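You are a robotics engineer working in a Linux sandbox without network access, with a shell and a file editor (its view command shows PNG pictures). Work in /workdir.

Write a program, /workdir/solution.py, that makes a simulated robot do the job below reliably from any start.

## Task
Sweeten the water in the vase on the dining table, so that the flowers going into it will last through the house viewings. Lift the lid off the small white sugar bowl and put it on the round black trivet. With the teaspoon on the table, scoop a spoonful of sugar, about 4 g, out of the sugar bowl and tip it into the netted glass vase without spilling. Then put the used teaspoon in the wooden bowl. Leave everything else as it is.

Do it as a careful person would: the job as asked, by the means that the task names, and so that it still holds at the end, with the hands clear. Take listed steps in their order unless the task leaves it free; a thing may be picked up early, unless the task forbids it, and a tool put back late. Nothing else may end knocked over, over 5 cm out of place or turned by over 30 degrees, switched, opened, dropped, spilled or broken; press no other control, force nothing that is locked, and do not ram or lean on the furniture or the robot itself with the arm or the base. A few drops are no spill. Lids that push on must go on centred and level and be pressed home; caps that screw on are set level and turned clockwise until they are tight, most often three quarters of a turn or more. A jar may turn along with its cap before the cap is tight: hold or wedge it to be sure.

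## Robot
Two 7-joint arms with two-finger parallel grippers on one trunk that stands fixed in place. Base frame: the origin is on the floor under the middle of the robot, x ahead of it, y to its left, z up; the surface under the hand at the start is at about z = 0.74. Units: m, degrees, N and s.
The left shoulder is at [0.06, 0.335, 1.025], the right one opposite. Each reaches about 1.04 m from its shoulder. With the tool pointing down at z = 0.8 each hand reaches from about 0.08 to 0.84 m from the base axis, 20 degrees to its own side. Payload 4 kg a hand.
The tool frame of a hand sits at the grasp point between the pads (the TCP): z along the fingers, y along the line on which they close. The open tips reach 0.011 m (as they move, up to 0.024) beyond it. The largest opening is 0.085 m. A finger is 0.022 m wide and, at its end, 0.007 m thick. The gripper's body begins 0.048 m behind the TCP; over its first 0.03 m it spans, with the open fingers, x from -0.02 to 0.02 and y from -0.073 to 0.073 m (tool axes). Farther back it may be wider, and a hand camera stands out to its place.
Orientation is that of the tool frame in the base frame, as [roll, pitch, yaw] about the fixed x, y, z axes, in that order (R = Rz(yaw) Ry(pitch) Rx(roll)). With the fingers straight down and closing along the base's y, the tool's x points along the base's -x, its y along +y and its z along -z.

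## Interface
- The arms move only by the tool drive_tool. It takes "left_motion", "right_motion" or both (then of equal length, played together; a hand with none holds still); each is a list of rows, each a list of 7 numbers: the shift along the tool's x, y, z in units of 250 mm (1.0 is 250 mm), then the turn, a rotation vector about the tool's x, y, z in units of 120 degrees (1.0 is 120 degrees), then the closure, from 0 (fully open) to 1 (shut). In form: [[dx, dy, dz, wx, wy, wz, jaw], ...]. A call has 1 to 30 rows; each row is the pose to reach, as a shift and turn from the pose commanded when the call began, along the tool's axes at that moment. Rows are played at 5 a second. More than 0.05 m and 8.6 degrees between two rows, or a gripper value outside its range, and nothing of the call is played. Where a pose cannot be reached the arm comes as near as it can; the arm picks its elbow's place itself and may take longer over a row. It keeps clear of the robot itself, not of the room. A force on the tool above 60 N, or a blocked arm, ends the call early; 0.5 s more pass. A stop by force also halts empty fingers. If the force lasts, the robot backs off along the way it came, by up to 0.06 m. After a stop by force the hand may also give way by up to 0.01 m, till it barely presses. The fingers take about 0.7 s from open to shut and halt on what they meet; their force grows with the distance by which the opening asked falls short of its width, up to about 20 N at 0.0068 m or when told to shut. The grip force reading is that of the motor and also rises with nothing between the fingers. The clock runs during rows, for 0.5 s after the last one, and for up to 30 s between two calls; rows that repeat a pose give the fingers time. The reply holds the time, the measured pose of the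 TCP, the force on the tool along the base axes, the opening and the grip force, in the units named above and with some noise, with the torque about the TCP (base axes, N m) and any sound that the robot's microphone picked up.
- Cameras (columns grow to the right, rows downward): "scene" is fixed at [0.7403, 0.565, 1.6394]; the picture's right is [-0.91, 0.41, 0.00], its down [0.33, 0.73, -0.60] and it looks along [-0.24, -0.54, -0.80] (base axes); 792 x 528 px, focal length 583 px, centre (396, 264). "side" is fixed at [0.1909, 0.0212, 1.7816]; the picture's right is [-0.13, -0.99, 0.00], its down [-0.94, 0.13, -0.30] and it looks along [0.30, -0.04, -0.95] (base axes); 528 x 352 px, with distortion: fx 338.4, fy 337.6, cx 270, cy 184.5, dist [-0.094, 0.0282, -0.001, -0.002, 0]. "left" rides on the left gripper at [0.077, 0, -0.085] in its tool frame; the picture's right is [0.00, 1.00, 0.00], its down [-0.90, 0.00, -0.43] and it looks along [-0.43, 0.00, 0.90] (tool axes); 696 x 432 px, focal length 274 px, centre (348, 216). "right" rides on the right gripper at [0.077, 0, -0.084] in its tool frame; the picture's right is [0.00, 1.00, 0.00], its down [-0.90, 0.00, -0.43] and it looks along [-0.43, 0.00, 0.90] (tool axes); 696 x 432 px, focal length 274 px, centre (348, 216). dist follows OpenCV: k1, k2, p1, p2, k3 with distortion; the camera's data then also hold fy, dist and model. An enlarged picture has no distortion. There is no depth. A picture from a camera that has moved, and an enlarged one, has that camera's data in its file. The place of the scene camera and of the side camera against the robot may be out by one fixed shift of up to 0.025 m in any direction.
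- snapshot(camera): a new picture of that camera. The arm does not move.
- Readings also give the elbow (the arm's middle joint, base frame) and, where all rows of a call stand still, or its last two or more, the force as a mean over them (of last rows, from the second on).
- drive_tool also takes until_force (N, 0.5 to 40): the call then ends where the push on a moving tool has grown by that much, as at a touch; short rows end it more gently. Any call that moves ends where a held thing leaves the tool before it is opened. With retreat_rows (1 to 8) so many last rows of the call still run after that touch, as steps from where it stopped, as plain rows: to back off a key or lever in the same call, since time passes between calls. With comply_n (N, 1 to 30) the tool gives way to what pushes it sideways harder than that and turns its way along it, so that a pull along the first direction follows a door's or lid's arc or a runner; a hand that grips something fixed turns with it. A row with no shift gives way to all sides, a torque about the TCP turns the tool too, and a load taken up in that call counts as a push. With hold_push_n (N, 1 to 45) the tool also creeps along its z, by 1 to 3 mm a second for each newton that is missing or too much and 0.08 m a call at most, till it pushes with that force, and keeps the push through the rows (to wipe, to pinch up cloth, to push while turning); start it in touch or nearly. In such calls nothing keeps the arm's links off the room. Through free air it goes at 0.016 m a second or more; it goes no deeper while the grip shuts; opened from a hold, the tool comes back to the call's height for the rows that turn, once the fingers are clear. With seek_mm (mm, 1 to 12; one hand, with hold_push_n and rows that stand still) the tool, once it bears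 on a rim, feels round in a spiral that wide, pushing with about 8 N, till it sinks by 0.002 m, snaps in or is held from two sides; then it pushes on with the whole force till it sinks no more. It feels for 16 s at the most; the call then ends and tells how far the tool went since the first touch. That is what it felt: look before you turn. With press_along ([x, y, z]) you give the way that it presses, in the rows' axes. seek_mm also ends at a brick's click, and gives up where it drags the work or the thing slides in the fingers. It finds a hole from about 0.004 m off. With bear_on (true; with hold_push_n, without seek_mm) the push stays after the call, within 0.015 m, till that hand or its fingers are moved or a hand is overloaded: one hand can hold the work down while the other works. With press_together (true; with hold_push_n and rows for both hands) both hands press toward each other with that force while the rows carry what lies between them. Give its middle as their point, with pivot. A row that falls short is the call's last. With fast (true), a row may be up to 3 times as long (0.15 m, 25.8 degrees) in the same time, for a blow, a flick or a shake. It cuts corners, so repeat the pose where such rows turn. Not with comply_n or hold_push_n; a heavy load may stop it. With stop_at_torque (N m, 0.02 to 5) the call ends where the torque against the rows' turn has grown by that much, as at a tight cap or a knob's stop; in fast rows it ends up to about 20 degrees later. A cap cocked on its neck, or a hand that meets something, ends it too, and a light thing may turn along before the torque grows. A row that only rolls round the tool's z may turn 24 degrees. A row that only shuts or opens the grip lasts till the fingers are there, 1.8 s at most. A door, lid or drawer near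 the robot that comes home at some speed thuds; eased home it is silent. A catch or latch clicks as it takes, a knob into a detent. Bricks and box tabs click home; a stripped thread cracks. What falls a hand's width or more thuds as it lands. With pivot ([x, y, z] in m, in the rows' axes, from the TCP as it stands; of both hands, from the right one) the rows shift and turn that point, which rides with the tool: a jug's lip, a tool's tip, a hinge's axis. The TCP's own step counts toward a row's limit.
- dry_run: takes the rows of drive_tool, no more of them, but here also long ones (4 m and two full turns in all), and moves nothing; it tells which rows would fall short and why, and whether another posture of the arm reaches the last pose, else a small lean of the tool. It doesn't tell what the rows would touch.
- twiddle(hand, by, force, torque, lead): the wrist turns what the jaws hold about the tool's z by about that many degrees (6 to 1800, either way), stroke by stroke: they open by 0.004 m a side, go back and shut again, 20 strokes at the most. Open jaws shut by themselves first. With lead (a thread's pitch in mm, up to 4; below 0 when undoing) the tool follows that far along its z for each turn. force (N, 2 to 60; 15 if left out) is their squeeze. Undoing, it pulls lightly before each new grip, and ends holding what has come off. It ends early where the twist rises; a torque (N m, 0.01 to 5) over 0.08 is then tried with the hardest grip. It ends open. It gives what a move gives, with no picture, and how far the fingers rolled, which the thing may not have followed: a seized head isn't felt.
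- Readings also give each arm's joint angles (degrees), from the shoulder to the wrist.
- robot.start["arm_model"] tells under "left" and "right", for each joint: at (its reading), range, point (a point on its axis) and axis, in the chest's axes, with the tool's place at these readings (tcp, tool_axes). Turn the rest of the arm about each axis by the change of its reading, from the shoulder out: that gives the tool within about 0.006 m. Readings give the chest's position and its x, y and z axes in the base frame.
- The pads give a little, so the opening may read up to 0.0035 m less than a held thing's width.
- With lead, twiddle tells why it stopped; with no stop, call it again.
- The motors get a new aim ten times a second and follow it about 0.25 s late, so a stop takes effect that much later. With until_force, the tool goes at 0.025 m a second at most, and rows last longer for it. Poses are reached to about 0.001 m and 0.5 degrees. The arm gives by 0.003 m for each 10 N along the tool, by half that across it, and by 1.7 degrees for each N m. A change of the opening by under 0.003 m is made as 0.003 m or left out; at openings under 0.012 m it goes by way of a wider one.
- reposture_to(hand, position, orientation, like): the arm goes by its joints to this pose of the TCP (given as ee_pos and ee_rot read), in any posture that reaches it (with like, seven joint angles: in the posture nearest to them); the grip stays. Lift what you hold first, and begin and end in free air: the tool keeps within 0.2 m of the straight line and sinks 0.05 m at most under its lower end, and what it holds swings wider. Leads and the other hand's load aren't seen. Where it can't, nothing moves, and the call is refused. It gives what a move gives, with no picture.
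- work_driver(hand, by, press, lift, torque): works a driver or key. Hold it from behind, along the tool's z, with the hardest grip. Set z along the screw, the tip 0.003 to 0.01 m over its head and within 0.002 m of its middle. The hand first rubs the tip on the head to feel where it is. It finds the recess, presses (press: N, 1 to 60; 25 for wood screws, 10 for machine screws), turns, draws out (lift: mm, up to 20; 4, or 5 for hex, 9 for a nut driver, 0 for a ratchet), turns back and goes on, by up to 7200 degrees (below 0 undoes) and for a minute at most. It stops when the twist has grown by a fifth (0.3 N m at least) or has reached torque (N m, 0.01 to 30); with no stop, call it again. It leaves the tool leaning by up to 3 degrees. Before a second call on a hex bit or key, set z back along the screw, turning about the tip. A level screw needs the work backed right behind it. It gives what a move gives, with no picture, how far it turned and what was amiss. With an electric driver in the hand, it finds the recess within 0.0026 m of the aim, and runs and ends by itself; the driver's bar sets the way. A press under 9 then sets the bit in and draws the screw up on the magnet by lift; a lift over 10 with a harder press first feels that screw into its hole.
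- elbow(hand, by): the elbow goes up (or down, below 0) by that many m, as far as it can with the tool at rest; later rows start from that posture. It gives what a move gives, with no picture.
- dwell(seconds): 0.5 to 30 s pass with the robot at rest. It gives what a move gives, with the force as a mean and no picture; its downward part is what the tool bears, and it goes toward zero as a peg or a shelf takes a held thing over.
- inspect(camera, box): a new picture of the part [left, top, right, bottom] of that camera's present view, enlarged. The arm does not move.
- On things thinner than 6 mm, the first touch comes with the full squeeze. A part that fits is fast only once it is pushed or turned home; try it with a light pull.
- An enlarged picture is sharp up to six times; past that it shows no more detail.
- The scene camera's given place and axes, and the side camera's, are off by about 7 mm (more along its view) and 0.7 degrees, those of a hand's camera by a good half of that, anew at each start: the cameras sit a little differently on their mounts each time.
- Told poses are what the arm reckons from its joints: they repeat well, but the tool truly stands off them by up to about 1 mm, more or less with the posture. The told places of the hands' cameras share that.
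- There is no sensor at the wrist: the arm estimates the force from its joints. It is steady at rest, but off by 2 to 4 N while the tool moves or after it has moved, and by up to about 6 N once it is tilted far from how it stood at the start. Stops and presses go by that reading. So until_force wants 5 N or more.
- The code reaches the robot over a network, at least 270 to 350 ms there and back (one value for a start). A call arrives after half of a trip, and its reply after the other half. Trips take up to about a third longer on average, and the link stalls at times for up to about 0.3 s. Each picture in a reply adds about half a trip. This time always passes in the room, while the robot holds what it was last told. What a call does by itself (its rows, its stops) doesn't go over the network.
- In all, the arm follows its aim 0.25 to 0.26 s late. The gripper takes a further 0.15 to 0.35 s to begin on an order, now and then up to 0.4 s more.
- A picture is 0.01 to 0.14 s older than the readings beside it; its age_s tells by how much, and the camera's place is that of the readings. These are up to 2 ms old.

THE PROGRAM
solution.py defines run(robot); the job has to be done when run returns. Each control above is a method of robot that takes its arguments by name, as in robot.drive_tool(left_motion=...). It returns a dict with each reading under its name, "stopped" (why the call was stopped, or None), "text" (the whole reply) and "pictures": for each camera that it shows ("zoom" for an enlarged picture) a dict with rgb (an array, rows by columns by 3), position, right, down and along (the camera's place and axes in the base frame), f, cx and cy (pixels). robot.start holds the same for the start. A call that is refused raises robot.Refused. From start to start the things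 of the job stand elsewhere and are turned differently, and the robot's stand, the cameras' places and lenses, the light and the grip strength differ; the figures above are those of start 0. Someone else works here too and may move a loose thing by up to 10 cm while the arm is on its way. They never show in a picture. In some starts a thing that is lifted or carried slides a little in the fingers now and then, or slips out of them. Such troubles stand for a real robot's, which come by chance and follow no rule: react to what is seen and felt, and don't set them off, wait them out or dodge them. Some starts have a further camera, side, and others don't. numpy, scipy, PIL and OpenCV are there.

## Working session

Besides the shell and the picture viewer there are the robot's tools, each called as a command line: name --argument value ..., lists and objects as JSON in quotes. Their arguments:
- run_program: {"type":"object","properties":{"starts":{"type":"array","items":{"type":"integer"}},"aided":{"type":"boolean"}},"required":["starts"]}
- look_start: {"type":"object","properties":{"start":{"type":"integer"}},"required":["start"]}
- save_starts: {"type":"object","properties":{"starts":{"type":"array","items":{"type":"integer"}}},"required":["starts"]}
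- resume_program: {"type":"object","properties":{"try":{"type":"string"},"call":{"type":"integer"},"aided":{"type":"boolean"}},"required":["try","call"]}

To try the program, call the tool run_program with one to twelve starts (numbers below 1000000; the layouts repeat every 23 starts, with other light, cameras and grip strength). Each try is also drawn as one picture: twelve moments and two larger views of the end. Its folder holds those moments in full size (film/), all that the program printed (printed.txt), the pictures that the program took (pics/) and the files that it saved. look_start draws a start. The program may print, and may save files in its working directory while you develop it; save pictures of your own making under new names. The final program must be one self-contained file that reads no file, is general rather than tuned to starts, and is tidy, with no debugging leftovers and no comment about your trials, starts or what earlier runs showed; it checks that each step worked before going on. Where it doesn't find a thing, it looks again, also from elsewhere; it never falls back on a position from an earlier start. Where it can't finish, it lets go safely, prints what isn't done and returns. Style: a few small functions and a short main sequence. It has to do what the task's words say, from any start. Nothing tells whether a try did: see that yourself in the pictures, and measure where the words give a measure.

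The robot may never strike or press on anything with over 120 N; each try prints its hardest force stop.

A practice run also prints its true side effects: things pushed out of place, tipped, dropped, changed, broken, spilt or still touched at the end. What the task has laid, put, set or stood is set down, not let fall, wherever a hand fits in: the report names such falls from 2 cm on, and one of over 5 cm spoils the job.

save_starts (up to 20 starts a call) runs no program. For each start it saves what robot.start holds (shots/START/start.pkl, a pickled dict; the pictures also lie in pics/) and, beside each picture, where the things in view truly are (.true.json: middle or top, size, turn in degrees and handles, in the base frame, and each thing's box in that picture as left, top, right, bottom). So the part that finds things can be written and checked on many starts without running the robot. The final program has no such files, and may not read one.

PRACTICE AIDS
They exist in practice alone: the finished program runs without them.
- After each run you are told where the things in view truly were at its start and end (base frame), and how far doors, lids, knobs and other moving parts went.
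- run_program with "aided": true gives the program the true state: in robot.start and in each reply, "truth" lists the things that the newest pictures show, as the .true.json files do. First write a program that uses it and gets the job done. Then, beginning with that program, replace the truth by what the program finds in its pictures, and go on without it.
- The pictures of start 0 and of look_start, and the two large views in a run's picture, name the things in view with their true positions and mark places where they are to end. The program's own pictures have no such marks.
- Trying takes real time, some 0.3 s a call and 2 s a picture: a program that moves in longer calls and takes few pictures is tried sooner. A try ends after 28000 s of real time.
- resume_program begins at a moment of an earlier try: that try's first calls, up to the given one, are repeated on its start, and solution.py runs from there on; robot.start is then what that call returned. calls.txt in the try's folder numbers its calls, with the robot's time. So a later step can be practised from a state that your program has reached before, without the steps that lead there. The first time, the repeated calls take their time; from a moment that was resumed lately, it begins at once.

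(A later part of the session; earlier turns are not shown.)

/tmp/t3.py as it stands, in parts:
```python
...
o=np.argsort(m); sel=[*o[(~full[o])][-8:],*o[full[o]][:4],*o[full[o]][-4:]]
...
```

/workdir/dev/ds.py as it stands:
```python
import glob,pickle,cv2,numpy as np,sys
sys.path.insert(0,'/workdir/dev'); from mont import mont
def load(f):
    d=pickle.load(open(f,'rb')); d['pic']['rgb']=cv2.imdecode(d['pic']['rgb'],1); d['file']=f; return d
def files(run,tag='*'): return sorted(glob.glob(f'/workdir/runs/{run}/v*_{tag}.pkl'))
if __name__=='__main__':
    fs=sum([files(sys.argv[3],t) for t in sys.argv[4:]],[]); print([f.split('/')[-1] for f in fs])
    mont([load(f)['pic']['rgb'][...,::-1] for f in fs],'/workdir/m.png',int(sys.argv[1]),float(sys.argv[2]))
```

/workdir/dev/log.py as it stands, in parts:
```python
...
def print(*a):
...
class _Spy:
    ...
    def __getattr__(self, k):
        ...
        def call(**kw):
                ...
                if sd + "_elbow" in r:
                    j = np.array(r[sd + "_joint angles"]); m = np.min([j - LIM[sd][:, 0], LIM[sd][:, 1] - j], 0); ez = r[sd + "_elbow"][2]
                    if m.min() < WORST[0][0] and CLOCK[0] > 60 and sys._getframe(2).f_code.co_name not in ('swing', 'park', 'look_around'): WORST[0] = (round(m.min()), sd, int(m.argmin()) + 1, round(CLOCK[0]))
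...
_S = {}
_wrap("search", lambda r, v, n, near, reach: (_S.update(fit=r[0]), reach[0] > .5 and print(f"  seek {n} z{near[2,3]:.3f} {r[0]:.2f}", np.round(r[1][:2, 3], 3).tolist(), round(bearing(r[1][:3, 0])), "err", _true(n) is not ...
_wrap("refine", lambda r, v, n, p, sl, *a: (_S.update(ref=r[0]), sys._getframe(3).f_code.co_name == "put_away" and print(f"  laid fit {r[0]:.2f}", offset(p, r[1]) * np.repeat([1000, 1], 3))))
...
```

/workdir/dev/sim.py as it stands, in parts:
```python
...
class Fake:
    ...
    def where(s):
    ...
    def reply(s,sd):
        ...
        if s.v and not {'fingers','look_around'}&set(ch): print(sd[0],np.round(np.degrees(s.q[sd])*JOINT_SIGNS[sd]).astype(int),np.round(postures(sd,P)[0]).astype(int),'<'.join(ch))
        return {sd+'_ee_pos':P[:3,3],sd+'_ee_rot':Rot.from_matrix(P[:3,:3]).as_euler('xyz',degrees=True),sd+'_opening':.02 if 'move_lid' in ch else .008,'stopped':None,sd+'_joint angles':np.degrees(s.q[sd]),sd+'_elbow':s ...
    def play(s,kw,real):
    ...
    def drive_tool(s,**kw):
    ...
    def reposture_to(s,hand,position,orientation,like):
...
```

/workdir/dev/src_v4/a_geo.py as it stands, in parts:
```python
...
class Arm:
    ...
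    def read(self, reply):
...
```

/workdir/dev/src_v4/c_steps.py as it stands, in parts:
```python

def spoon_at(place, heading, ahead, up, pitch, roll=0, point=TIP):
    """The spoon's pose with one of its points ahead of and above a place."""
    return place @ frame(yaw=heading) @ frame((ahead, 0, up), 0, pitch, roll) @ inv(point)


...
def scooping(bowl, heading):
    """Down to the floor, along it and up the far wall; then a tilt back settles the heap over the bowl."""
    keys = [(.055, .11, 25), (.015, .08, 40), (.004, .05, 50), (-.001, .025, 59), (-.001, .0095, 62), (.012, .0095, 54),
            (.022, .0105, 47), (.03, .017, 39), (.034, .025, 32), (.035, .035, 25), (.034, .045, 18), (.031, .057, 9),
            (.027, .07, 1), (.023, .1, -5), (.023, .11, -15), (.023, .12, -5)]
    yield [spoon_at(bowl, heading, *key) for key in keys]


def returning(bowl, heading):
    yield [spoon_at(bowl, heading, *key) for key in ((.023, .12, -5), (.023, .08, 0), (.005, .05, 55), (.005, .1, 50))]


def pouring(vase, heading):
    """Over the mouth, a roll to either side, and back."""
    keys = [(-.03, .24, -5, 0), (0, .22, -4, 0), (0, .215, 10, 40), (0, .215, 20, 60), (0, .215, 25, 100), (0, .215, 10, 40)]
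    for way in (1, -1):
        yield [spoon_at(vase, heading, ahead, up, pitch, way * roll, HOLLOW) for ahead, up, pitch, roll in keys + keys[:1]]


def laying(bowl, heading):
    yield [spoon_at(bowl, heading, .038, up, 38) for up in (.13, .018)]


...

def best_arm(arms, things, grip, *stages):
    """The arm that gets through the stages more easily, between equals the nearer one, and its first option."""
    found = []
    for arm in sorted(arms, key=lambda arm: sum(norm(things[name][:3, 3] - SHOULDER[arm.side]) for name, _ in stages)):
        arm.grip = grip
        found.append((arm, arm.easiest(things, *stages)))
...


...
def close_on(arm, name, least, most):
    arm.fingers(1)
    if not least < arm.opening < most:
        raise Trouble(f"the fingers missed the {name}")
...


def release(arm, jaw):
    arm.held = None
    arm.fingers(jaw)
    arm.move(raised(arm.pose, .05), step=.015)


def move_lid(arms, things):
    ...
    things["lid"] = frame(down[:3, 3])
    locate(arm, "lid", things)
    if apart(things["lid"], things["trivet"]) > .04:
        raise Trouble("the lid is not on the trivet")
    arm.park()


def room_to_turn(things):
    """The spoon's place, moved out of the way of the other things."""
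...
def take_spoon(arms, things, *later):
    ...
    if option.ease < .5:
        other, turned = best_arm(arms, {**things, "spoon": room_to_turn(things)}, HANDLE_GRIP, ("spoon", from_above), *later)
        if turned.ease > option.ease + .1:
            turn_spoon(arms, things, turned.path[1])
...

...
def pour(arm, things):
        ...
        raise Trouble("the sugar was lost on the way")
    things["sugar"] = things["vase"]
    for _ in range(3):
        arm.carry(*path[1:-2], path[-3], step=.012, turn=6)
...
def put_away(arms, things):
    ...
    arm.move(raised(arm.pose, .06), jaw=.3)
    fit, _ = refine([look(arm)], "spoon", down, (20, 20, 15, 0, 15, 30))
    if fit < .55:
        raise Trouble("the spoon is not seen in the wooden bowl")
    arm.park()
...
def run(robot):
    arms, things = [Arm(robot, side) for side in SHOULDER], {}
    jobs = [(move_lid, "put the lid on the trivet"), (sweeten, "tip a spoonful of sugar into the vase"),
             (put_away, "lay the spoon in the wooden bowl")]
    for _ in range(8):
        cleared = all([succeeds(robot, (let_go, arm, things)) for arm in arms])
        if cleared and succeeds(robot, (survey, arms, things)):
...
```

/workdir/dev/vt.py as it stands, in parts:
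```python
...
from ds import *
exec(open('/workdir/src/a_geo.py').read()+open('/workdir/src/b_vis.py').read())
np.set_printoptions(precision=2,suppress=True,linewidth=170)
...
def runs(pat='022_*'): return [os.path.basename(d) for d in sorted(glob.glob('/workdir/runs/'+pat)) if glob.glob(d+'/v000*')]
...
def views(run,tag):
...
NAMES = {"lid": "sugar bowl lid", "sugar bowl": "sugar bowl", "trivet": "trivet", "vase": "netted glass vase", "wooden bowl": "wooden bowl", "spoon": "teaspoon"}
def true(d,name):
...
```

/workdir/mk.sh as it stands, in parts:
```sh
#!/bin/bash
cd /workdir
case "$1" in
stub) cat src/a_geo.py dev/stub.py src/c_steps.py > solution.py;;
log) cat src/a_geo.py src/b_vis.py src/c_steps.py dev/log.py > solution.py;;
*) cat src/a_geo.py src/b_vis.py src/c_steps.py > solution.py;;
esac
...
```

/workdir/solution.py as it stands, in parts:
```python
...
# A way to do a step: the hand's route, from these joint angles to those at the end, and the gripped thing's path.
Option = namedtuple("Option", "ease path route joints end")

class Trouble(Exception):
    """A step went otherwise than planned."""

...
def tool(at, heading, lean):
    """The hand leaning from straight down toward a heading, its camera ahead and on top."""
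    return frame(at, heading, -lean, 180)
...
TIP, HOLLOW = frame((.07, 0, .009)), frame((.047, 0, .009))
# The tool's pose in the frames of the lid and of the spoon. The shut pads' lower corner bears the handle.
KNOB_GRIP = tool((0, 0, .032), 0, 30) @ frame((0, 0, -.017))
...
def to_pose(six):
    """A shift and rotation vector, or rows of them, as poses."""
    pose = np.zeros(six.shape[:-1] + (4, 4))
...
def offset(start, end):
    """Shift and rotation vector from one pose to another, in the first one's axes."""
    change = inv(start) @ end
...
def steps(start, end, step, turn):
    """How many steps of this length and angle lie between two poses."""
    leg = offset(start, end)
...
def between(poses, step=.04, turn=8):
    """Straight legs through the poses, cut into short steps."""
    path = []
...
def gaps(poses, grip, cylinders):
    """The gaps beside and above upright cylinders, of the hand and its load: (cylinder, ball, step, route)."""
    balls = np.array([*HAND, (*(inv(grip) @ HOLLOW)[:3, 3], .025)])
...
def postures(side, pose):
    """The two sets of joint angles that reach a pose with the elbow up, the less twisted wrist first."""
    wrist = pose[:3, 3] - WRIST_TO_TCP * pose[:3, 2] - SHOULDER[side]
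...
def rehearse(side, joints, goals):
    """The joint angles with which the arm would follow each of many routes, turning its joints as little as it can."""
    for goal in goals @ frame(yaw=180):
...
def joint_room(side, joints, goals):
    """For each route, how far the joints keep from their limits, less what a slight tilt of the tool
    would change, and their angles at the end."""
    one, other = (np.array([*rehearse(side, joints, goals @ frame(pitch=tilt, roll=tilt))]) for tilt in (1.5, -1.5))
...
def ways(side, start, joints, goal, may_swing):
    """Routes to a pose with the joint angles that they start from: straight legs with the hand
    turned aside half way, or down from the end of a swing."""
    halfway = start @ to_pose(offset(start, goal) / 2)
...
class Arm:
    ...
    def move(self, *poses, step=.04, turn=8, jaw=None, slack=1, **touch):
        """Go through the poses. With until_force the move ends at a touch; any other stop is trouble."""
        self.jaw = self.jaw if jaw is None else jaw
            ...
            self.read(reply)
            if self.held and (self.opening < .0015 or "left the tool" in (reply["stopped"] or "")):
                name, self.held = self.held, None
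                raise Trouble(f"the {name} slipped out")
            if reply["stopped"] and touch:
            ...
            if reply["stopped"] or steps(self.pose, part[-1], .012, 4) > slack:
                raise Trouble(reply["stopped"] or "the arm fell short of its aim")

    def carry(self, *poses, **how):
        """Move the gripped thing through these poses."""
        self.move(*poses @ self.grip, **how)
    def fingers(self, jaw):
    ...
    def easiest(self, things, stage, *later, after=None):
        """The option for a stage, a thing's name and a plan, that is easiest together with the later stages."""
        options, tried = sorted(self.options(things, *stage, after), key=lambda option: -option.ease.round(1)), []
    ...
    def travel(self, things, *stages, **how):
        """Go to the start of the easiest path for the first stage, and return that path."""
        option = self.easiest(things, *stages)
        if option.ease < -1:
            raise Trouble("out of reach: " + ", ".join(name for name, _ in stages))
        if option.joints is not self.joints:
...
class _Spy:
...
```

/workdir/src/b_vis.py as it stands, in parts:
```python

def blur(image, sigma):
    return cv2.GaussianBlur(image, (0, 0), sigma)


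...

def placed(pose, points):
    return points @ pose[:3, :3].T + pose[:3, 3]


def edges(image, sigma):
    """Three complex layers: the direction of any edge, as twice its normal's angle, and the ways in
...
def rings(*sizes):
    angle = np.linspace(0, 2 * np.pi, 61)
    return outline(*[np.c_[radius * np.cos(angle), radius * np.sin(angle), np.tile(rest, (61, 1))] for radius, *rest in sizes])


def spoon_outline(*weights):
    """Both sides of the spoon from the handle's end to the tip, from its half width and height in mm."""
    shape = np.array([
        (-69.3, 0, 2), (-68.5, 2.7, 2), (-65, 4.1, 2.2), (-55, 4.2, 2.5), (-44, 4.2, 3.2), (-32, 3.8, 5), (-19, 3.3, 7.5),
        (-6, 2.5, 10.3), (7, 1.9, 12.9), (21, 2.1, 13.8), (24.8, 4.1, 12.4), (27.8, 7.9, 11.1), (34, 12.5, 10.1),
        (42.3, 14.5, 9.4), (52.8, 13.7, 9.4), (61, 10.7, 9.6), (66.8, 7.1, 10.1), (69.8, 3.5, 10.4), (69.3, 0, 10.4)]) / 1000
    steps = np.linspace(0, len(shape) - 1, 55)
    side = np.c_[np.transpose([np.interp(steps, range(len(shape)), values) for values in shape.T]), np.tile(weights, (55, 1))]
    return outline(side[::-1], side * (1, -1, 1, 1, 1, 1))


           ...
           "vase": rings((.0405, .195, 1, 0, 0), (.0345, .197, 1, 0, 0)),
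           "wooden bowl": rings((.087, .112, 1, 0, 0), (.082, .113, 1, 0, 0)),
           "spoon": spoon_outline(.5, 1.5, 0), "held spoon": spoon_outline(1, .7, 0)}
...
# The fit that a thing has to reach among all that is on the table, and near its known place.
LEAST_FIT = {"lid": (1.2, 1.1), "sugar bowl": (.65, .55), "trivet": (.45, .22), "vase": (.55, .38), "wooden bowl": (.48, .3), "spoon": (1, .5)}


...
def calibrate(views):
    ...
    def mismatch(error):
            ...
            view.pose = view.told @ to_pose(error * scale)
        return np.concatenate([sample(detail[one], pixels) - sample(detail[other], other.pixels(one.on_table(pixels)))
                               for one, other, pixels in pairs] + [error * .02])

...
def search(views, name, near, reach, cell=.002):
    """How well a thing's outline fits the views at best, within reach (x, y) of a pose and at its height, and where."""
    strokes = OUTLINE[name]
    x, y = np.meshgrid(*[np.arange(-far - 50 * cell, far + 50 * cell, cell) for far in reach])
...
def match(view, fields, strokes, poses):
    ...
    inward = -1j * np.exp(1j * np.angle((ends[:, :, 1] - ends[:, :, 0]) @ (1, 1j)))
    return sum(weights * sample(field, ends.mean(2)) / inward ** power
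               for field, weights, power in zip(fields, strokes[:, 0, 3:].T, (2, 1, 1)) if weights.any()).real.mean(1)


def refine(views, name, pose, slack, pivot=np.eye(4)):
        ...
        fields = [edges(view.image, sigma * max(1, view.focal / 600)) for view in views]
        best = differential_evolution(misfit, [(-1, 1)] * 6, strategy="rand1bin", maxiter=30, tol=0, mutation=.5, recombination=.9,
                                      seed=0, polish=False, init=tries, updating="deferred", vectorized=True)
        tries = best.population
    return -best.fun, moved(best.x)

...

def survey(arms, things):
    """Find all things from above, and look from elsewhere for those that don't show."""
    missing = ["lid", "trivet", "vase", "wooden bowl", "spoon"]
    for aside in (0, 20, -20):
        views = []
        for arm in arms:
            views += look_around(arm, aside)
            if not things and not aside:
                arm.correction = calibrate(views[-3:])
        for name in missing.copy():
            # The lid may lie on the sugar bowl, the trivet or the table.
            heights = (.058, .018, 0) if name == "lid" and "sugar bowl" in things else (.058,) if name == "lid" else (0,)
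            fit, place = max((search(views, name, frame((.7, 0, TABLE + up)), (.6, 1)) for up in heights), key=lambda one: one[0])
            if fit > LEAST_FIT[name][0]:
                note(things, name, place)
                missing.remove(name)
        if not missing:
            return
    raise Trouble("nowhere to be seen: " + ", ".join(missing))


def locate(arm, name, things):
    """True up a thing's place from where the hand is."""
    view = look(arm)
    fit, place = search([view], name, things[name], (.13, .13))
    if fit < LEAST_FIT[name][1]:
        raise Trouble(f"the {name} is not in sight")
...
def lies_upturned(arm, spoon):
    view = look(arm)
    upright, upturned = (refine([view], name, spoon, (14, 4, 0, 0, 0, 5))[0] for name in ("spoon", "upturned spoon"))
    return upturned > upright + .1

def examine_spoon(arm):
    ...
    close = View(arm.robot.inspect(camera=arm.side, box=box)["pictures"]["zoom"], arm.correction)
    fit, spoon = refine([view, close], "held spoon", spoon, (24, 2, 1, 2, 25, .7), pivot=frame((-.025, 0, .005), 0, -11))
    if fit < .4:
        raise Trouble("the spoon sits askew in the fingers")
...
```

```bash
cd /workdir && python3 - <<'EOF'
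exec(open('/workdir/dev/vt.py').read())
for r in runs('025_*')+runs('026_*'):
  for v in views(r,'spoon')+views(r,'lies_upturned'):
    if v.d['truth']['teaspoon']['tilt']>90:
        T=true(v.d,'spoon'); print(r,[round(refine([v],n,T,(14,4,0,0,0,5))[0],2) for n in('spoon','upturned spoon')])
EOF
sed -i "s/^    J=.*/    J=[(r,6,12) for r in runs('043_*')+['042_start22']]+[(r,0,6) for r in ['043_start2','043_start7','031_start4','031_start14','033_start16','031_start6','031_start13']]/" dev/t_spoon.py
time OMP_NUM_THREADS=1 python3 dev/t_spoon.py "[(1,1,0,0,0,0,0),(.5,0,0,0,0,1.5,0),(1,0,0,0,0,1.5,0),(.5,0,.5,0,0,0,1.5),(.7,0,.5,0,0,1,0),(.7,.5,.3,0,0,1,0)]"
```

```text
025_start12 [np.float64(1.38), np.float64(1.68)]
025_start21 [np.float64(1.08), np.float64(1.32)]
025_start21 [np.float64(1.29), np.float64(1.63)]
3/15  6  0.81 0.85 0.6 | 1.58 0.94 0.7 | 1.69 1.12 0.8 | 1.33 0.87 0.6 | 1.36 0.96 0.7 | 1.55 1.00 0.8
3/16  6  1.53 0.85 0.8 | 2.01 0.94 1.0 | 2.47 1.05 1.3 | 2.00 0.81 1.0 | 2.08 0.84 1.1 | 2.22 0.99 1.1
3/2   6  0.72 0.73 0.4 | 1.28 1.00 0.5 | 1.50 1.09 0.7 | 1.08 0.84 0.4 | 1.23 0.86 0.5 | 1.29 1.04 0.5
3/7   6  0.59 0.74 0.6 | 1.26 0.92 0.9 | 1.31 1.19 1.1 | 1.03 0.79 0.7 | 1.08 0.98 0.8 | 1.23 1.00 0.9
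3/9   6  0.58 0.76 0.7 | 1.12 0.99 1.1 | 1.23 1.06 1.3 | 0.95 0.90 1.0 | 1.05 0.85 1.1 | 1.09 1.07 1.2
2/22  6  0.56 0.80 0.3 | 0.98 0.93 0.6 | 1.13 1.10 0.7 | 0.78 0.83 0.5 | 0.92 0.88 0.5 | 1.01 1.02 0.6
3/2   6  1.14 0.73 0.5 | 1.59 0.97 1.0 | 1.78 1.06 1.0 | 1.61 0.82 0.8 | 1.38 0.84 0.8 | 1.69 1.01 0.9
3/7   6  1.24 0.77 0.6 | 1.67 0.95 1.0 | 1.95 1.21 1.1 | 1.55 0.83 0.9 | 1.47 1.03 0.9 | 1.76 1.00 1.0
1/4   6  0.77 0.80 0.4 | 1.08 0.88 0.7 | 1.24 1.04 0.7 | 0.94 0.80 0.6 | 0.96 0.85 0.6 | 1.13 1.01 0.7
1/14  6  1.04 0.90 0.8 | 1.09 0.92 0.8 | 1.33 1.14 1.1 | 1.13 0.85 0.8 | 1.04 0.96 0.8 | 1.23 1.09 0.9
3/16  6  1.12 0.82 0.6 | 1.24 0.85 1.0 | 1.54 1.06 1.1 | 1.31 0.80 0.9 | 1.24 0.79 0.9 | 1.42 0.93 1.0
1/6   6  1.57 0.81 0.8 | 1.98 1.02 1.2 | 2.32 1.16 1.4 | 1.96 0.90 1.2 | 1.72 0.95 1.2 | 2.12 1.14 1.3
1/13  6  1.26 0.96 0.5 | 1.60 0.84 1.0 | 1.88 1.01 1.1 | 1.62 0.72 0.9 | 1.49 0.78 0.9 | 1.77 0.82 1.0
real	2m21.831s
user	4m11.013s
sys	0m12.583s
```

```bash
cd /workdir && python3 - <<'EOF'
exec(open('/workdir/dev/vt.py').read())
for r in runs('02[1-9]_*')+runs('03[0-3]_*')+runs('041_*'):
    fs=files(r); prev=None; out=[]
    for f in fs:
        d=pickle.load(open(f,'rb')); T={k:np.array(d['truth'][v]['centre']) for k,v in NAMES.items() if v in d['truth']}
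        if prev:
            for k in T:
                if k in prev and k not in('spoon','lid') and norm(T[k][:2]-prev[k][:2])>.006: out.append((k,round(norm(T[k][:2]-prev[k][:2])*1000),ptag,d['tag']))
                if k in prev and k=='spoon' and not d['held'] and not pheld and ptag!='lies_upturned' and norm(T[k][:2]-prev[k][:2])>.01: out.append((k,round(norm(T[k][:2]-prev[k][:2])*1000),ptag,d['tag']))
        prev={**(prev or {}),**T}; ptag=d['tag']; pheld=d['held']
    if out: print(r,out)
EOF
```

```text
021_start4 [('spoon', 64, 'lid', 'spoon')]
021_start6 [('spoon', 87, 'lid', 'spoon')]
024_start11 [('spoon', 89, 'lid', 'spoon')]
024_start18 [('spoon', 76, 'lid', 'spoon')]
025_start21 [('spoon', 17, 'spoon', 'spoon')]
027_start6 [('spoon', 60, 'lid', 'spoon')]
030_start6 [('spoon', 59, 'spoon', 'survey')]
031_start4 [('spoon', 54, 'lid', 'spoon')]
033_start19 [('spoon', 96, 'spoon', 'survey'), ('sugar bowl', 22, 'spoon', 'spoon')]
041_start0 [('spoon', 94, 'spoon', 'survey')]
```

```bash
cd /workdir && cat > src/a_geo.py <<'EOF'
"""Put the sugar bowl's lid on the trivet, tip a spoonful of sugar into the vase, and lay the teaspoon in
the wooden bowl. Units are metres and degrees, poses are 4x4 matrices, and `things` maps names to places."""
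from collections import namedtuple
from itertools import permutations

import cv2
import numpy as np
from numpy.linalg import inv, norm, solve
from scipy.ndimage import map_coordinates
from scipy.optimize import differential_evolution, least_squares
from scipy.spatial.transform import Rotation

TABLE, FREE_AIR = .74, 1.1
# Radius and height of the round things. A thing's place is the middle of its foot.
SIZE = {"lid": (.039, .036), "sugar bowl": (.045, .065), "trivet": (.09, .018),
        "vase": (.066, .198), "wooden bowl": (.087, .113)}


class Trouble(Exception):
    """A step went otherwise than planned."""


# ---------------------------------------------------------------- Poses

def frame(at=(0, 0, 0), yaw=0, pitch=0, roll=0):
    pose = np.eye(4)
    pose[:3, :3] = Rotation.from_euler("ZYX", [yaw, pitch, roll], degrees=True).as_matrix()
    pose[:3, 3] = at
    return pose


def tool(at, heading, lean):
    """The hand leaning from straight down toward a heading, its camera ahead and on top."""
    return frame(at, heading, -lean, 180)


def raised(pose, by):
    return frame((0, 0, by)) @ pose


def at_least(pose, height):
    return raised(pose, max(0, height - pose[2, 3]))


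def placed(pose, points):
    return points @ pose[:3, :3].T + pose[:3, 3]


def bearing(vector):
    return np.degrees(np.arctan2(vector[1], vector[0]))


def apart(one, other):
    return norm(one[:2, 3] - other[:2, 3])


def to_pose(six):
    """A shift and rotation vector, or rows of them, as poses."""
    pose = np.zeros(six.shape[:-1] + (4, 4))
    pose[..., :3, :3] = Rotation.from_rotvec(six[..., 3:], degrees=True).as_matrix()
    pose[..., :3, 3], pose[..., 3, 3] = six[..., :3], 1
    return pose


def offset(start, end):
    """Shift and rotation vector from one pose to another, in the first one's axes."""
    change = inv(start) @ end
    return np.hstack([change[..., :3, 3], Rotation.from_matrix(change[..., :3, :3]).as_rotvec(degrees=True)])


def steps(start, end, step, turn):
    """How many steps of this length and angle lie between two poses."""
    leg = offset(start, end)
    return max(norm(leg[..., :3], axis=-1).max() / step, norm(leg[..., 3:], axis=-1).max() / turn)


def between(poses, step=.04, turn=8):
    """Straight legs through the poses, cut into short steps."""
    path = []
    for start, end in zip(poses, poses[1:]):
        leg, count = offset(start, end), int(steps(start, end, step, turn)) + 1
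        path += [start @ to_pose(leg * (k + 1) / count) for k in range(count)]
    return np.array(path)


# The spoon's frame lies under its middle on the table, x toward its tip.
TIP, HOLLOW = frame((.07, 0, .009)), frame((.047, 0, .009))
# The tool's pose in the frames of the lid and of the spoon. The shut pads' lower corner bears the handle.
KNOB_GRIP = tool((0, 0, .032), 0, 30) @ frame((0, 0, -.017))
UPRIGHT_GRIP = tool((0, 0, .026), 0, 0)
HANDLE_GRIP = tool((-.029, 0, .0006), 0, 60) @ frame((.011, 0, -.0238))


# ---------------------------------------------------------------- The arms

SHOULDER = {"left": np.array([.06, .335, 1.025]), "right": np.array([.06, -.335, 1.025])}
UPPER_ARM, FOREARM, WRIST_TO_TCP = .4208, .3143, .3095
# Each joint's distance from the one before, the axis that it turns about (1 is y, 2 is z), and its usable range.
LENGTHS, AXES = (0, 0, 0, UPPER_ARM, 0, FOREARM, WRIST_TO_TCP), (2, 1, 2, 1, 2, 1, 2)
LOWEST, HIGHEST = np.array([(-175, -100, -175, 5, -175, -117, -175), (175, 100, 175, 145, 175, 117, 175)])
JOINT_SIGNS = {"left": np.array([-1, 1, 1, 1, 1, 1, 1]), "right": np.array([1, 1, -1, 1, -1, 1, -1])}
# Balls that cover the hand and its camera: x, y, z in the tool frame, radius.
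HAND = [(0, 0, .01, .015), (0, 0, -.03, .035), (0, 0, -.08, .055), (0, 0, -.15, .045),
        (0, 0, -.23, .05), (0, 0, -.31, .055), (.08, 0, -.1, .04)]
# The robot's own pole and arm bases as upright cylinders: x, y, top, radius.
TRUNK = [(0, 0, 2, .1), (.06, .335, 1.1, .1), (.06, -.335, 1.1, .1)]
# A way to do a stage: the gripped thing's path, the hand's route there, and the joint angles before and after.
# An ease of 1 keeps amply clear of joint limits and obstacles, EASY needs no bettering, and 0 leaves no margin.
Option, EASY = namedtuple("Option", "ease path route joints end"), .7


def gaps(poses, grip, cylinders):
    """The gaps beside and above upright cylinders, of the hand and its load: (cylinder, ball, step, route)."""
    balls = np.array([*HAND, (*(inv(grip) @ HOLLOW)[:3, 3], .025)])
    x, y, z, _ = np.moveaxis(poses @ np.c_[balls[:, :3], np.ones(len(balls))].T, (2, 3), (0, 1))
    pairs = [(np.hypot(x - cx, y - cy) - radius, z - top) for cx, cy, top, radius in cylinders]
    return np.swapaxes(pairs, 0, 1) - balls[:, 3, None, None]


def postures(side, pose):
    """The two sets of joint angles that reach a pose with the elbow up, the less twisted wrist first."""
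    wrist = pose[:3, 3] - WRIST_TO_TCP * pose[:3, 2] - SHOULDER[side]
    cosine = (wrist @ wrist - UPPER_ARM ** 2 - FOREARM ** 2) / (2 * UPPER_ARM * FOREARM)
    elbow = np.arccos(np.clip(cosine, -1, 1))
    tilt = np.arccos(wrist[2] / norm(wrist)) - np.angle(UPPER_ARM + FOREARM * np.exp(1j * elbow))
    hand = inv(frame(yaw=bearing(wrist), pitch=np.degrees(tilt + elbow))) @ pose @ frame(yaw=180)
    angles = Rotation.from_matrix(hand[:3, :3]).as_euler("ZYZ", degrees=True)
    mirrored = (angles * (1, -1, 1) + (360, 180, 360)) % 360 - 180
    return [np.r_[bearing(wrist), np.degrees(tilt), 0, np.degrees(elbow), rest]
            for rest in sorted((angles, mirrored), key=lambda a: abs(a[0]) + abs(a[2]) / 2)]


def rehearse(side, joints, goals):
    """The joint angles with which the arm would follow each of many routes, turning its joints as little as it can."""
    for goal in goals @ frame(yaw=180):
        links = [frame(SHOULDER[side])]
        for length, axis, angles in zip(LENGTHS, AXES, joints.T):
            links.append(links[-1] @ to_pose(np.outer(angles, np.eye(6)[3 + axis]) + length * np.eye(6)[2]))
        seen = inv(links[-1]) @ links[1:]
        axes = seen[range(7), :, :3, AXES]
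        effect = np.dstack([np.cross(seen[..., :3, 3], axes), .3 * axes]).swapaxes(0, 1)
        error = offset(links[-1], goal) * np.repeat([np.degrees(1), .3], 3)
        joints = joints + (effect @ solve(effect.swapaxes(1, 2) @ effect + 1e-4 * np.eye(6), error[..., None]))[..., 0]
        yield joints


def joint_room(side, joints, goals):
    """For each route, how far the joints keep from their limits, less what a slight tilt of the tool
    would change, and their angles at the end."""
    one, other = (np.array([*rehearse(side, joints, goals @ frame(pitch=tilt, roll=tilt))]) for tilt in (1.5, -1.5))
    middle = (one + other) / 2
    return (np.minimum(middle - LOWEST, HIGHEST - middle) - abs(one - other)).min((0, 2)), middle[-1]


def ways(side, start, joints, goal, may_swing):
    """Routes to a pose with the joint angles that they start from: straight legs with the hand
    turned aside half way, or down from the end of a swing."""
    halfway = start @ to_pose(offset(start, goal) / 2)
    for twist in (0, 60, -60, 180):
        middle = frame(yaw=twist) @ halfway
        middle[:3, 3] = halfway[:3, 3]
        yield joints, [start, start, middle, goal]
    if may_swing:
        above = at_least(goal, FREE_AIR)
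        for angles in postures(side, above):
            yield angles, [above] * 4


class Arm:
    def __init__(self, robot, side):
        self.robot, self.side, self.jaw = robot, side, 0
        self.held = None  # name of what the fingers hold
        self.grip = np.eye(4)  # the tool's pose in the frame of what it holds, or is about to
        self.origin = None  # the tool's pose where it took hold
        self.correction = np.eye(4)  # how the hand's camera sits off its told mount
        self.read(robot.start)
        self.aim = self.ahead(frame((.6, self.pose[1, 3], 0)))  # bearing of this arm's part of the table

    def read(self, reply):
        self.pose = frame(reply[self.side + "_ee_pos"], *reply[self.side + "_ee_rot"][::-1])
        self.joints = reply[self.side + "_joint angles"] * JOINT_SIGNS[self.side]
        self.opening = reply[self.side + "_opening"]

    def ahead(self, place):
        return bearing(place[:3, 3] - SHOULDER[self.side])

    def move(self, *poses, step=.04, turn=8, jaw=None, exact=True, **touch):
        """Go through the poses. With until_force the move ends at a touch; any other stop is trouble."""
        self.jaw = self.jaw if jaw is None else jaw
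        path = between([self.pose, *poses], step, turn)
        for part in np.split(path, range(30, len(path), 30)):
            rows = [[*row, self.jaw] for row in (offset(self.pose, part) / np.repeat([.25, 120], 3)).tolist()]
            reply = self.robot.drive_tool(**{self.side + "_motion": rows}, **touch)
            self.read(reply)
            if self.held and (self.opening < .0015 or "left the tool" in (reply["stopped"] or "")):
                name, self.held = self.held, None
                raise Trouble(f"the {name} slipped out")
            if reply["stopped"] and touch:
                return
            if reply["stopped"] or exact and steps(self.pose, part[-1], .012, 4) > 1:
                raise Trouble(reply["stopped"] or "the arm fell short of its aim")

    def carry(self, *poses, **how):
        """Move the gripped thing through these poses."""
        self.move(*poses @ self.grip, **how)

    def swing(self, pose, joints=None):
        """Rise toward free air and go to a pose there by the joints."""
        if self.pose[2, 3] < FREE_AIR - .01:
            self.move(at_least(self.pose, FREE_AIR), exact=False)
        like = JOINT_SIGNS[self.side] * (postures(self.side, pose)[0] if joints is None else joints)
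        turn = Rotation.from_matrix(pose[:3, :3]).as_euler("xyz", degrees=True)
        self.read(self.robot.reposture_to(hand=self.side, position=pose[:3, 3].tolist(),
                                          orientation=turn.tolist(), like=like.tolist()))

    def park(self):
        self.swing(tool((.38, 1.2 * SHOULDER[self.side][1], 1.25), 0, 30))

    def options(self, things, name, plan, after):
        """The paths that plan(place, heading) offers at a thing, by each way there from here or after an option."""
        place = things[name]
        start = (after.path[-1] @ self.grip, after.end) if after else (self.pose, self.joints)
        paths, joints, routes = zip(*[
            (path, joints, [*route, *path @ self.grip])
            for aside in sorted(range(-100, 101, 10), key=abs) for path in plan(place, self.ahead(place) + aside)
            for joints, route in ways(self.side, *start, path[0] @ self.grip, not (after or self.held))])
        routes = np.swapaxes(routes, 0, 1)
        posts = [(*things[other][:2, 3], things[other][2, 3] + height, radius)
                 for other, (radius, height) in SIZE.items() if other != self.held]
        # The way across is raised till it clears whatever it passes over.
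        across = between(routes[1:4])
        beside, above = gaps(across, self.grip, posts)
        height = np.where(beside < .04, across[..., 2, 3] - above + .03, 0).max((0, 1, 2), initial=TABLE + .12)
        routes[1:4, :, 2, 3] = np.maximum(routes[1:4, :, 2, 3], height)
        room, ends = joint_room(self.side, np.array(joints), between(routes, .03, 5))
        others = [(x, y, top, radius) for x, y, top, radius in posts if norm(place[:2, 3] - (x, y)) > radius]
        clear = [gaps(between(part), self.grip, cylinders).max(0).min((0, 1, 2))
                 for part, cylinders in ((routes, TRUNK), (routes[3:], others))]
        ease = 1 - norm(np.maximum(1 - np.array([room / 30, np.min(clear, 0) / .03]), 0), axis=0)
        return [*map(Option, ease, paths, routes[:5].swapaxes(0, 1), joints, ends)]

    def easiest(self, things, stage, *later, after=None):
        """The option for a stage, a thing's name and a plan, that is easiest together with the later stages."""
        tried = []
        for option in sorted(self.options(things, *stage, after), key=lambda option: -option.ease.round(1)):
            if len(tried) == 4 or any(other.ease > min(option.ease - .1, EASY) for other in tried):
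                break
            if all(abs(option.end - other.end).max() > 30 for other in tried):
                onward = self.easiest(things, *later, after=option).ease if later else 1
                tried.append(option._replace(ease=min(option.ease, onward)))
        return max(tried, key=lambda option: option.ease)

    def travel(self, things, *stages, **how):
        """Go to the start of the easiest path for the first stage, and return that path."""
        option = self.easiest(things, *stages)
        if option.ease < -1:
            raise Trouble("out of reach: " + ", ".join(name for name, _ in stages))
        if option.joints is not self.joints:
            self.swing(option.route[0], option.joints)
        self.move(*option.route[1:], **how)
        return option.path
EOF
python3 - <<'EOF'
p='/workdir/src/b_vis.py'; s=open(p).read()
def rep(a,b):
    global s
    assert s.count(a)==1,a
    s=s.replace(a,b)
rep('\n\ndef blur(','\n\n# ---------------------------------------------------------------- Seeing\n\ndef blur(')
rep('''def placed(pose, points):
    return points @ pose[:3, :3].T + pose[:3, 3]


''','')
rep('''    return outline(*[np.c_[radius * np.cos(angle), radius * np.sin(angle), np.tile(rest, (61, 1))] for radius, *rest in sizes])
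''','''    circle = np.c_[np.cos(angle), np.sin(angle)]
    return outline(*[np.c_[radius * circle, np.tile(rest, (61, 1))] for radius, *rest in sizes])
''')
a=s.index('    shape = np.array(['); b=s.index('    return outline(side[::-1]')
s=s[:a]+'''    shape = np.array([
        (-69.3, 0, 2), (-68.5, 2.7, 2), (-65, 4.1, 2.2), (-55, 4.2, 2.5), (-44, 4.2, 3.2), (-32, 3.8, 5),
        (-19, 3.3, 7.5), (-6, 2.5, 10.3), (7, 1.9, 12.9), (21, 2.1, 13.8), (24.8, 4.1, 12.4), (27.8, 7.9, 11.1),
        (34, 12.5, 10.1), (42.3, 14.5, 9.4), (52.8, 13.7, 9.4), (61, 10.7, 9.6), (66.8, 7.1, 10.1),
        (69.8, 3.5, 10.4), (69.3, 0, 10.4)]) / 1000
    points = [np.interp(np.linspace(0, len(shape) - 1, 55), range(len(shape)), values) for values in shape.T]
    side = np.c_[np.transpose(points), np.tile(weights, (55, 1))]
'''+s[b:]
rep('''LEAST_FIT = {"lid": (1.2, 1.1), "sugar bowl": (.65, .55), "trivet": (.45, .22), "vase": (.55, .38), "wooden bowl": (.48, .3), "spoon": (1, .5)}
''','''FIT_IN_SURVEY = {"lid": 1.2, "trivet": .45, "vase": .55, "wooden bowl": .48, "spoon": 1.1}
FIT_NEARBY = {"lid": 1.1, "sugar bowl": .55, "trivet": .22, "vase": .38, "wooden bowl": .3, "spoon": .6}
''')
rep('''        return np.concatenate([sample(detail[one], pixels) - sample(detail[other], other.pixels(one.on_table(pixels)))
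''','''        return np.concatenate([sample(detail[one], pixels) - sample(detail[other], other.pixels(one.on_table(pixels)))
''')
rep('''    """How well a thing's outline fits the views at best, within reach (x, y) of a pose and at its height, and where."""
''','''    """The best fit of a thing's outline to the views, and its place: within reach (x, y) of a pose, at its height."""
''')
rep('''    return sum(weights * sample(field, ends.mean(2)) / inward ** power
               for field, weights, power in zip(fields, strokes[:, 0, 3:].T, (2, 1, 1)) if weights.any()).real.mean(1)
''','''    return sum(weights * sample(field, ends.mean(2)) / inward ** power
               for field, weights, power in zip(fields, strokes[:, 0, 3:].T, (2, 1, 1)) if weights.any()).real.mean(1)
''')
rep('''        best = differential_evolution(misfit, [(-1, 1)] * 6, strategy="rand1bin", maxiter=30, tol=0, mutation=.5, recombination=.9,
                                      seed=0, polish=False, init=tries, updating="deferred", vectorized=True)
''','''        best = differential_evolution(
            misfit, [(-1, 1)] * 6, strategy="rand1bin", maxiter=30, tol=0, mutation=.5, recombination=.9,
            seed=0, polish=False, init=tries, updating="deferred", vectorized=True)
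''')
a=s.index('def survey('); b=s.index('def locate(')
s=s[:a]+'''def survey(arms, things):
    """Find all things from above, and look from elsewhere for those that don't show."""
    missing = list(FIT_IN_SURVEY)
    # The lid starts on the sugar bowl. Later it may also lie on the trivet or the table.
    heights = {"lid": (.058, .018, 0) if "lid" in things else (.058,)}
    for aside in (0, 20, -20):
        views = []
        for arm in arms:
            views += look_around(arm, aside)
            if not things and not aside:
                arm.correction = calibrate(views[-3:])
        for name in missing.copy():
            found = [search(views, name, frame((.7, 0, TABLE + up)), (.6, 1)) for up in heights.get(name, (0,))]
            fit, place = max(found, key=lambda one: one[0])
            if fit > FIT_IN_SURVEY[name]:
                note(things, name, place)
                missing.remove(name)
        if not missing:
            return
    raise Trouble("nowhere to be seen: " + ", ".join(missing))


'''+s[b:]
rep('LEAST_FIT[name][1]','FIT_NEARBY[name]')
rep('''    fit, spoon = refine([view, close], "held spoon", spoon, (24, 2, 1, 2, 25, .7), pivot=frame((-.025, 0, .005), 0, -11))
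''','''    pinch = frame((-.025, 0, .005), 0, -11)
    fit, spoon = refine([view, close], "held spoon", spoon, (24, 2, 1, 2, 25, .7), pinch)
''')
rep('''    upright, upturned = (refine([view], name, spoon, (14, 4, 0, 0, 0, 5))[0] for name in ("spoon", "upturned spoon"))
''','''    upright, upturned = (refine([view], name, spoon, (14, 4, 0, 0, 0, 5))[0] for name in ("spoon", "upturned spoon"))
''')
open(p,'w').write(s)

p='/workdir/src/c_steps.py'; s=open(p).read()
rep('\n\ndef spoon_at(','\n\n# ---------------------------------------------------------------- Plans: paths of the gripped thing at a place\n\ndef spoon_at(')
rep('\n\ndef best_arm(','\n\n# ---------------------------------------------------------------- The job\n\ndef best_arm(')
a=s.index('    keys = [(.055, .11, 25)'); b=s.index('    yield [spoon_at(bowl, heading, *key) for key in keys]')
s=s[:a]+'''    keys = [(.055, .11, 25), (.015, .08, 40), (.004, .05, 50), (-.001, .025, 59), (-.001, .0095, 62),
            (.012, .0095, 54), (.022, .0105, 47), (.03, .017, 39), (.034, .025, 32), (.035, .035, 25),
            (.034, .045, 18), (.031, .057, 9), (.027, .07, 1), (.023, .1, -5), (.023, .11, -15), (.023, .12, -5)]
'''+s[b:]
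rep('''    yield [spoon_at(bowl, heading, *key) for key in ((.023, .12, -5), (.023, .08, 0), (.005, .05, 55), (.005, .1, 50))]
''','''    """Tip the spoon out inside the sugar bowl."""
    keys = [(.023, .12, -5), (.023, .08, 0), (.005, .05, 55), (.005, .1, 50)]
    yield [spoon_at(bowl, heading, *key) for key in keys]
''')
a=s.index('    keys = [(-.03, .24'); b=s.index('\n\ndef laying')
s=s[:a]+'''    keys = [(-.03, .24, -5, 0), (0, .22, -4, 0), (0, .215, 10, 40), (0, .215, 20, 60), (0, .215, 25, 100),
            (0, .215, 10, 40), (-.03, .24, -5, 0)]
    for way in (1, -1):
        yield [spoon_at(vase, heading, ahead, up, pitch, way * roll, HOLLOW) for ahead, up, pitch, roll in keys]
'''+s[b:]
rep('''    for arm in sorted(arms, key=lambda arm: sum(norm(things[name][:3, 3] - SHOULDER[arm.side]) for name, _ in stages)):
''','''    for arm in sorted(arms, key=lambda arm: sum(norm(things[name][:3, 3] - SHOULDER[arm.side]) for name, _ in stages)):
''')
rep('    arm.fingers(1)\n','    arm.move(arm.pose, jaw=1)\n')
rep('    arm.fingers(jaw)\n','    arm.move(arm.pose, jaw=jaw)\n')
rep('''    locate(arm, "lid", things)
''','''    locate(arm, "lid", things)
    locate(arm, "trivet", things)
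''')
rep('''        other, turned = best_arm(arms, {**things, "spoon": room_to_turn(things)}, HANDLE_GRIP, ("spoon", from_above), *later)
''','''        moved = {**things, "spoon": room_to_turn(things)}
        other, turned = best_arm(arms, moved, HANDLE_GRIP, ("spoon", from_above), *later)
''')
rep('''    things["sugar"] = things["vase"]
''','''    things["sugar"] = things["vase"]  # from here on, no second spoonful is fetched
''')
rep('''    fit, _ = refine([look(arm)], "spoon", down, (20, 20, 15, 0, 15, 30))
    if fit < .55:
''','''    locate(arm, "wooden bowl", things)
    fit, spoon = refine([look(arm)], "spoon", down, (20, 20, 15, 0, 15, 30))
    if fit < .65 or apart(spoon, things["wooden bowl"]) > .06:
''')
rep('''    jobs = [(move_lid, "put the lid on the trivet"), (sweeten, "tip a spoonful of sugar into the vase"),
             (put_away, "lay the spoon in the wooden bowl")]
''','''    jobs = [(move_lid, "put the lid on the trivet"),
            (sweeten, "tip a spoonful of sugar into the vase"),
            (put_away, "lay the spoon in the wooden bowl")]
''')
open(p,'w').write(s)
EOF
sed -i 's/LEAST_FIT\[n\]\[1\]/FIT_NEARBY[n]/' dev/log.py; ./mk.sh; awk 'length>120{print FILENAME": "FNR": "length}' solution.py; grep -n "LEAST_FIT\|fingers(\|slack" dev/sim.py; cat > /tmp/t.py <<'EOF'
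exec(open('/workdir/dev/vt.py').read())
import multiprocessing as mp
def job(r):
    out=[]
    for v in views(r,'lid'):
        L=true(v.d,'lid'); T=true(v.d,'trivet')
        if apart(L,T)<.04 and not v.d['held']:
            f,p=search([v],'trivet',T,(.13,.13)); f2,p=refine([v],'trivet',p,(4,4,0,0,0,0)); out.append(('t',f,apart(p,T)*1000,0))
    for v in views(r,'laid'):
        T=true(v.d,'wooden bowl'); T[2,3]=TABLE; f,p=search([v],'wooden bowl',T,(.13,.13)); f2,p=refine([v],'wooden bowl',p,(4,4,0,0,0,0)); out.append(('w',f,apart(p,T)*1000,apart(true(v.d,'spoon'),T)*1000))
    return out
R=runs('024_*')+runs('031_*')+runs('033_*')+runs('041_*')+runs('02[5-9]_*')+runs('030_*')
with mp.Pool(2) as p: O=sum(p.map(job,R,1),[])
for k in 'tw': A=np.array([o[1:] for o in O if o[0]==k]); print(k,len(A)); print(np.percentile(A,[0,5,50,95,100],axis=0).T)
EOF
OMP_NUM_THREADS=1 python3 /tmp/t.py
```

```text
768 solution.py
t 38
[[0.41 0.43 0.47 0.5  0.5 ]
 [0.55 0.62 1.1  2.25 2.84]
 [0.   0.   0.   0.   0.  ]]
w 21
[[ 0.45  0.45  0.54  0.59  0.62]
 [ 0.65  1.1   2.26  4.54  5.55]
 [15.   15.23 16.16 23.35 23.85]]
```

```bash
cd /workdir && time OMP_NUM_THREADS=1 python3 dev/sim.py 2>&1 | tail -30 | cut -c1-200; ./mk.sh log
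```

```text
multiprocessing.pool.RemoteTraceback: 
"""
Traceback (most recent call last):
  File "/workdir/dev/sim.py", line 88, in job
    def job(a): return a,simulate(*a)
                         ~~~~~~~~^^^^
  File "/workdir/dev/sim.py", line 87, in simulate
    r=Fake(n,verbose); run(r); return r.worst,[t for t in tr if 'inj' not in t and 'came up' not in t and 'upside' not in t],r.swings
                       ~~~^^^
  File "<string>", line 517, in run
  File "<string>", line 502, in succeeds
  File "<string>", line 480, in put_away
  File "<string>", line 54, in apart
TypeError: 'NoneType' object is not subscriptable
"""

The above exception was the direct cause of the following exception:

Traceback (most recent call last):
  File "/workdir/dev/sim.py", line 94, in <module>
    for a,(w,tr,sw) in p.imap(job,jobs):
                       ~~~~~~^^^^^^^^^^
TypeError: 'NoneType' object is not subscriptable
840 solution.py
real	0m14.236s
user	0m27.276s
sys	0m0.365s
```

```bash
cd /workdir && grep -n "def refine" dev/sim.py
```

```text
(no output)
```

```bash
cd /workdir && grep -n "refine" dev/sim.py | cut -c1-250
```

```text
86:    G.update(survey=survey,locate=locate,examine_spoon=examine_spoon,lies_upturned=lambda *a:'up' in inject and not inject.remove('up'),refine=lambda *a:(1,None),look=lambda a:None,print=lambda *a:(tr.append(' '.join(map(str,a))) if str(a[0]).star
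```

```bash
cd /workdir && sed -i 's/refine=lambda \*a:(1,None)/refine=lambda *a:(1,a[2])/' dev/sim.py && time OMP_NUM_THREADS=1 python3 dev/sim.py 2>&1 | tail -30 | cut -c1-200; ./mk.sh log
```

```text
13/0 {'cpu': 13.4, 'ease': (0.11, 'spoon'), 'm': (7, 4, 'travel<approach<scoop'), 'e': (1.04, 'scoop<sweeten'), 'err': 0} [] 0 
n 23 troubled 0 margin pct [ 7.  19.2 25. ] elbow [1.04 1.13 1.16] ease [0.11 0.51 0.71] parks 5.48
840 solution.py
real	1m39.085s
user	3m4.318s
sys	0m1.887s
```

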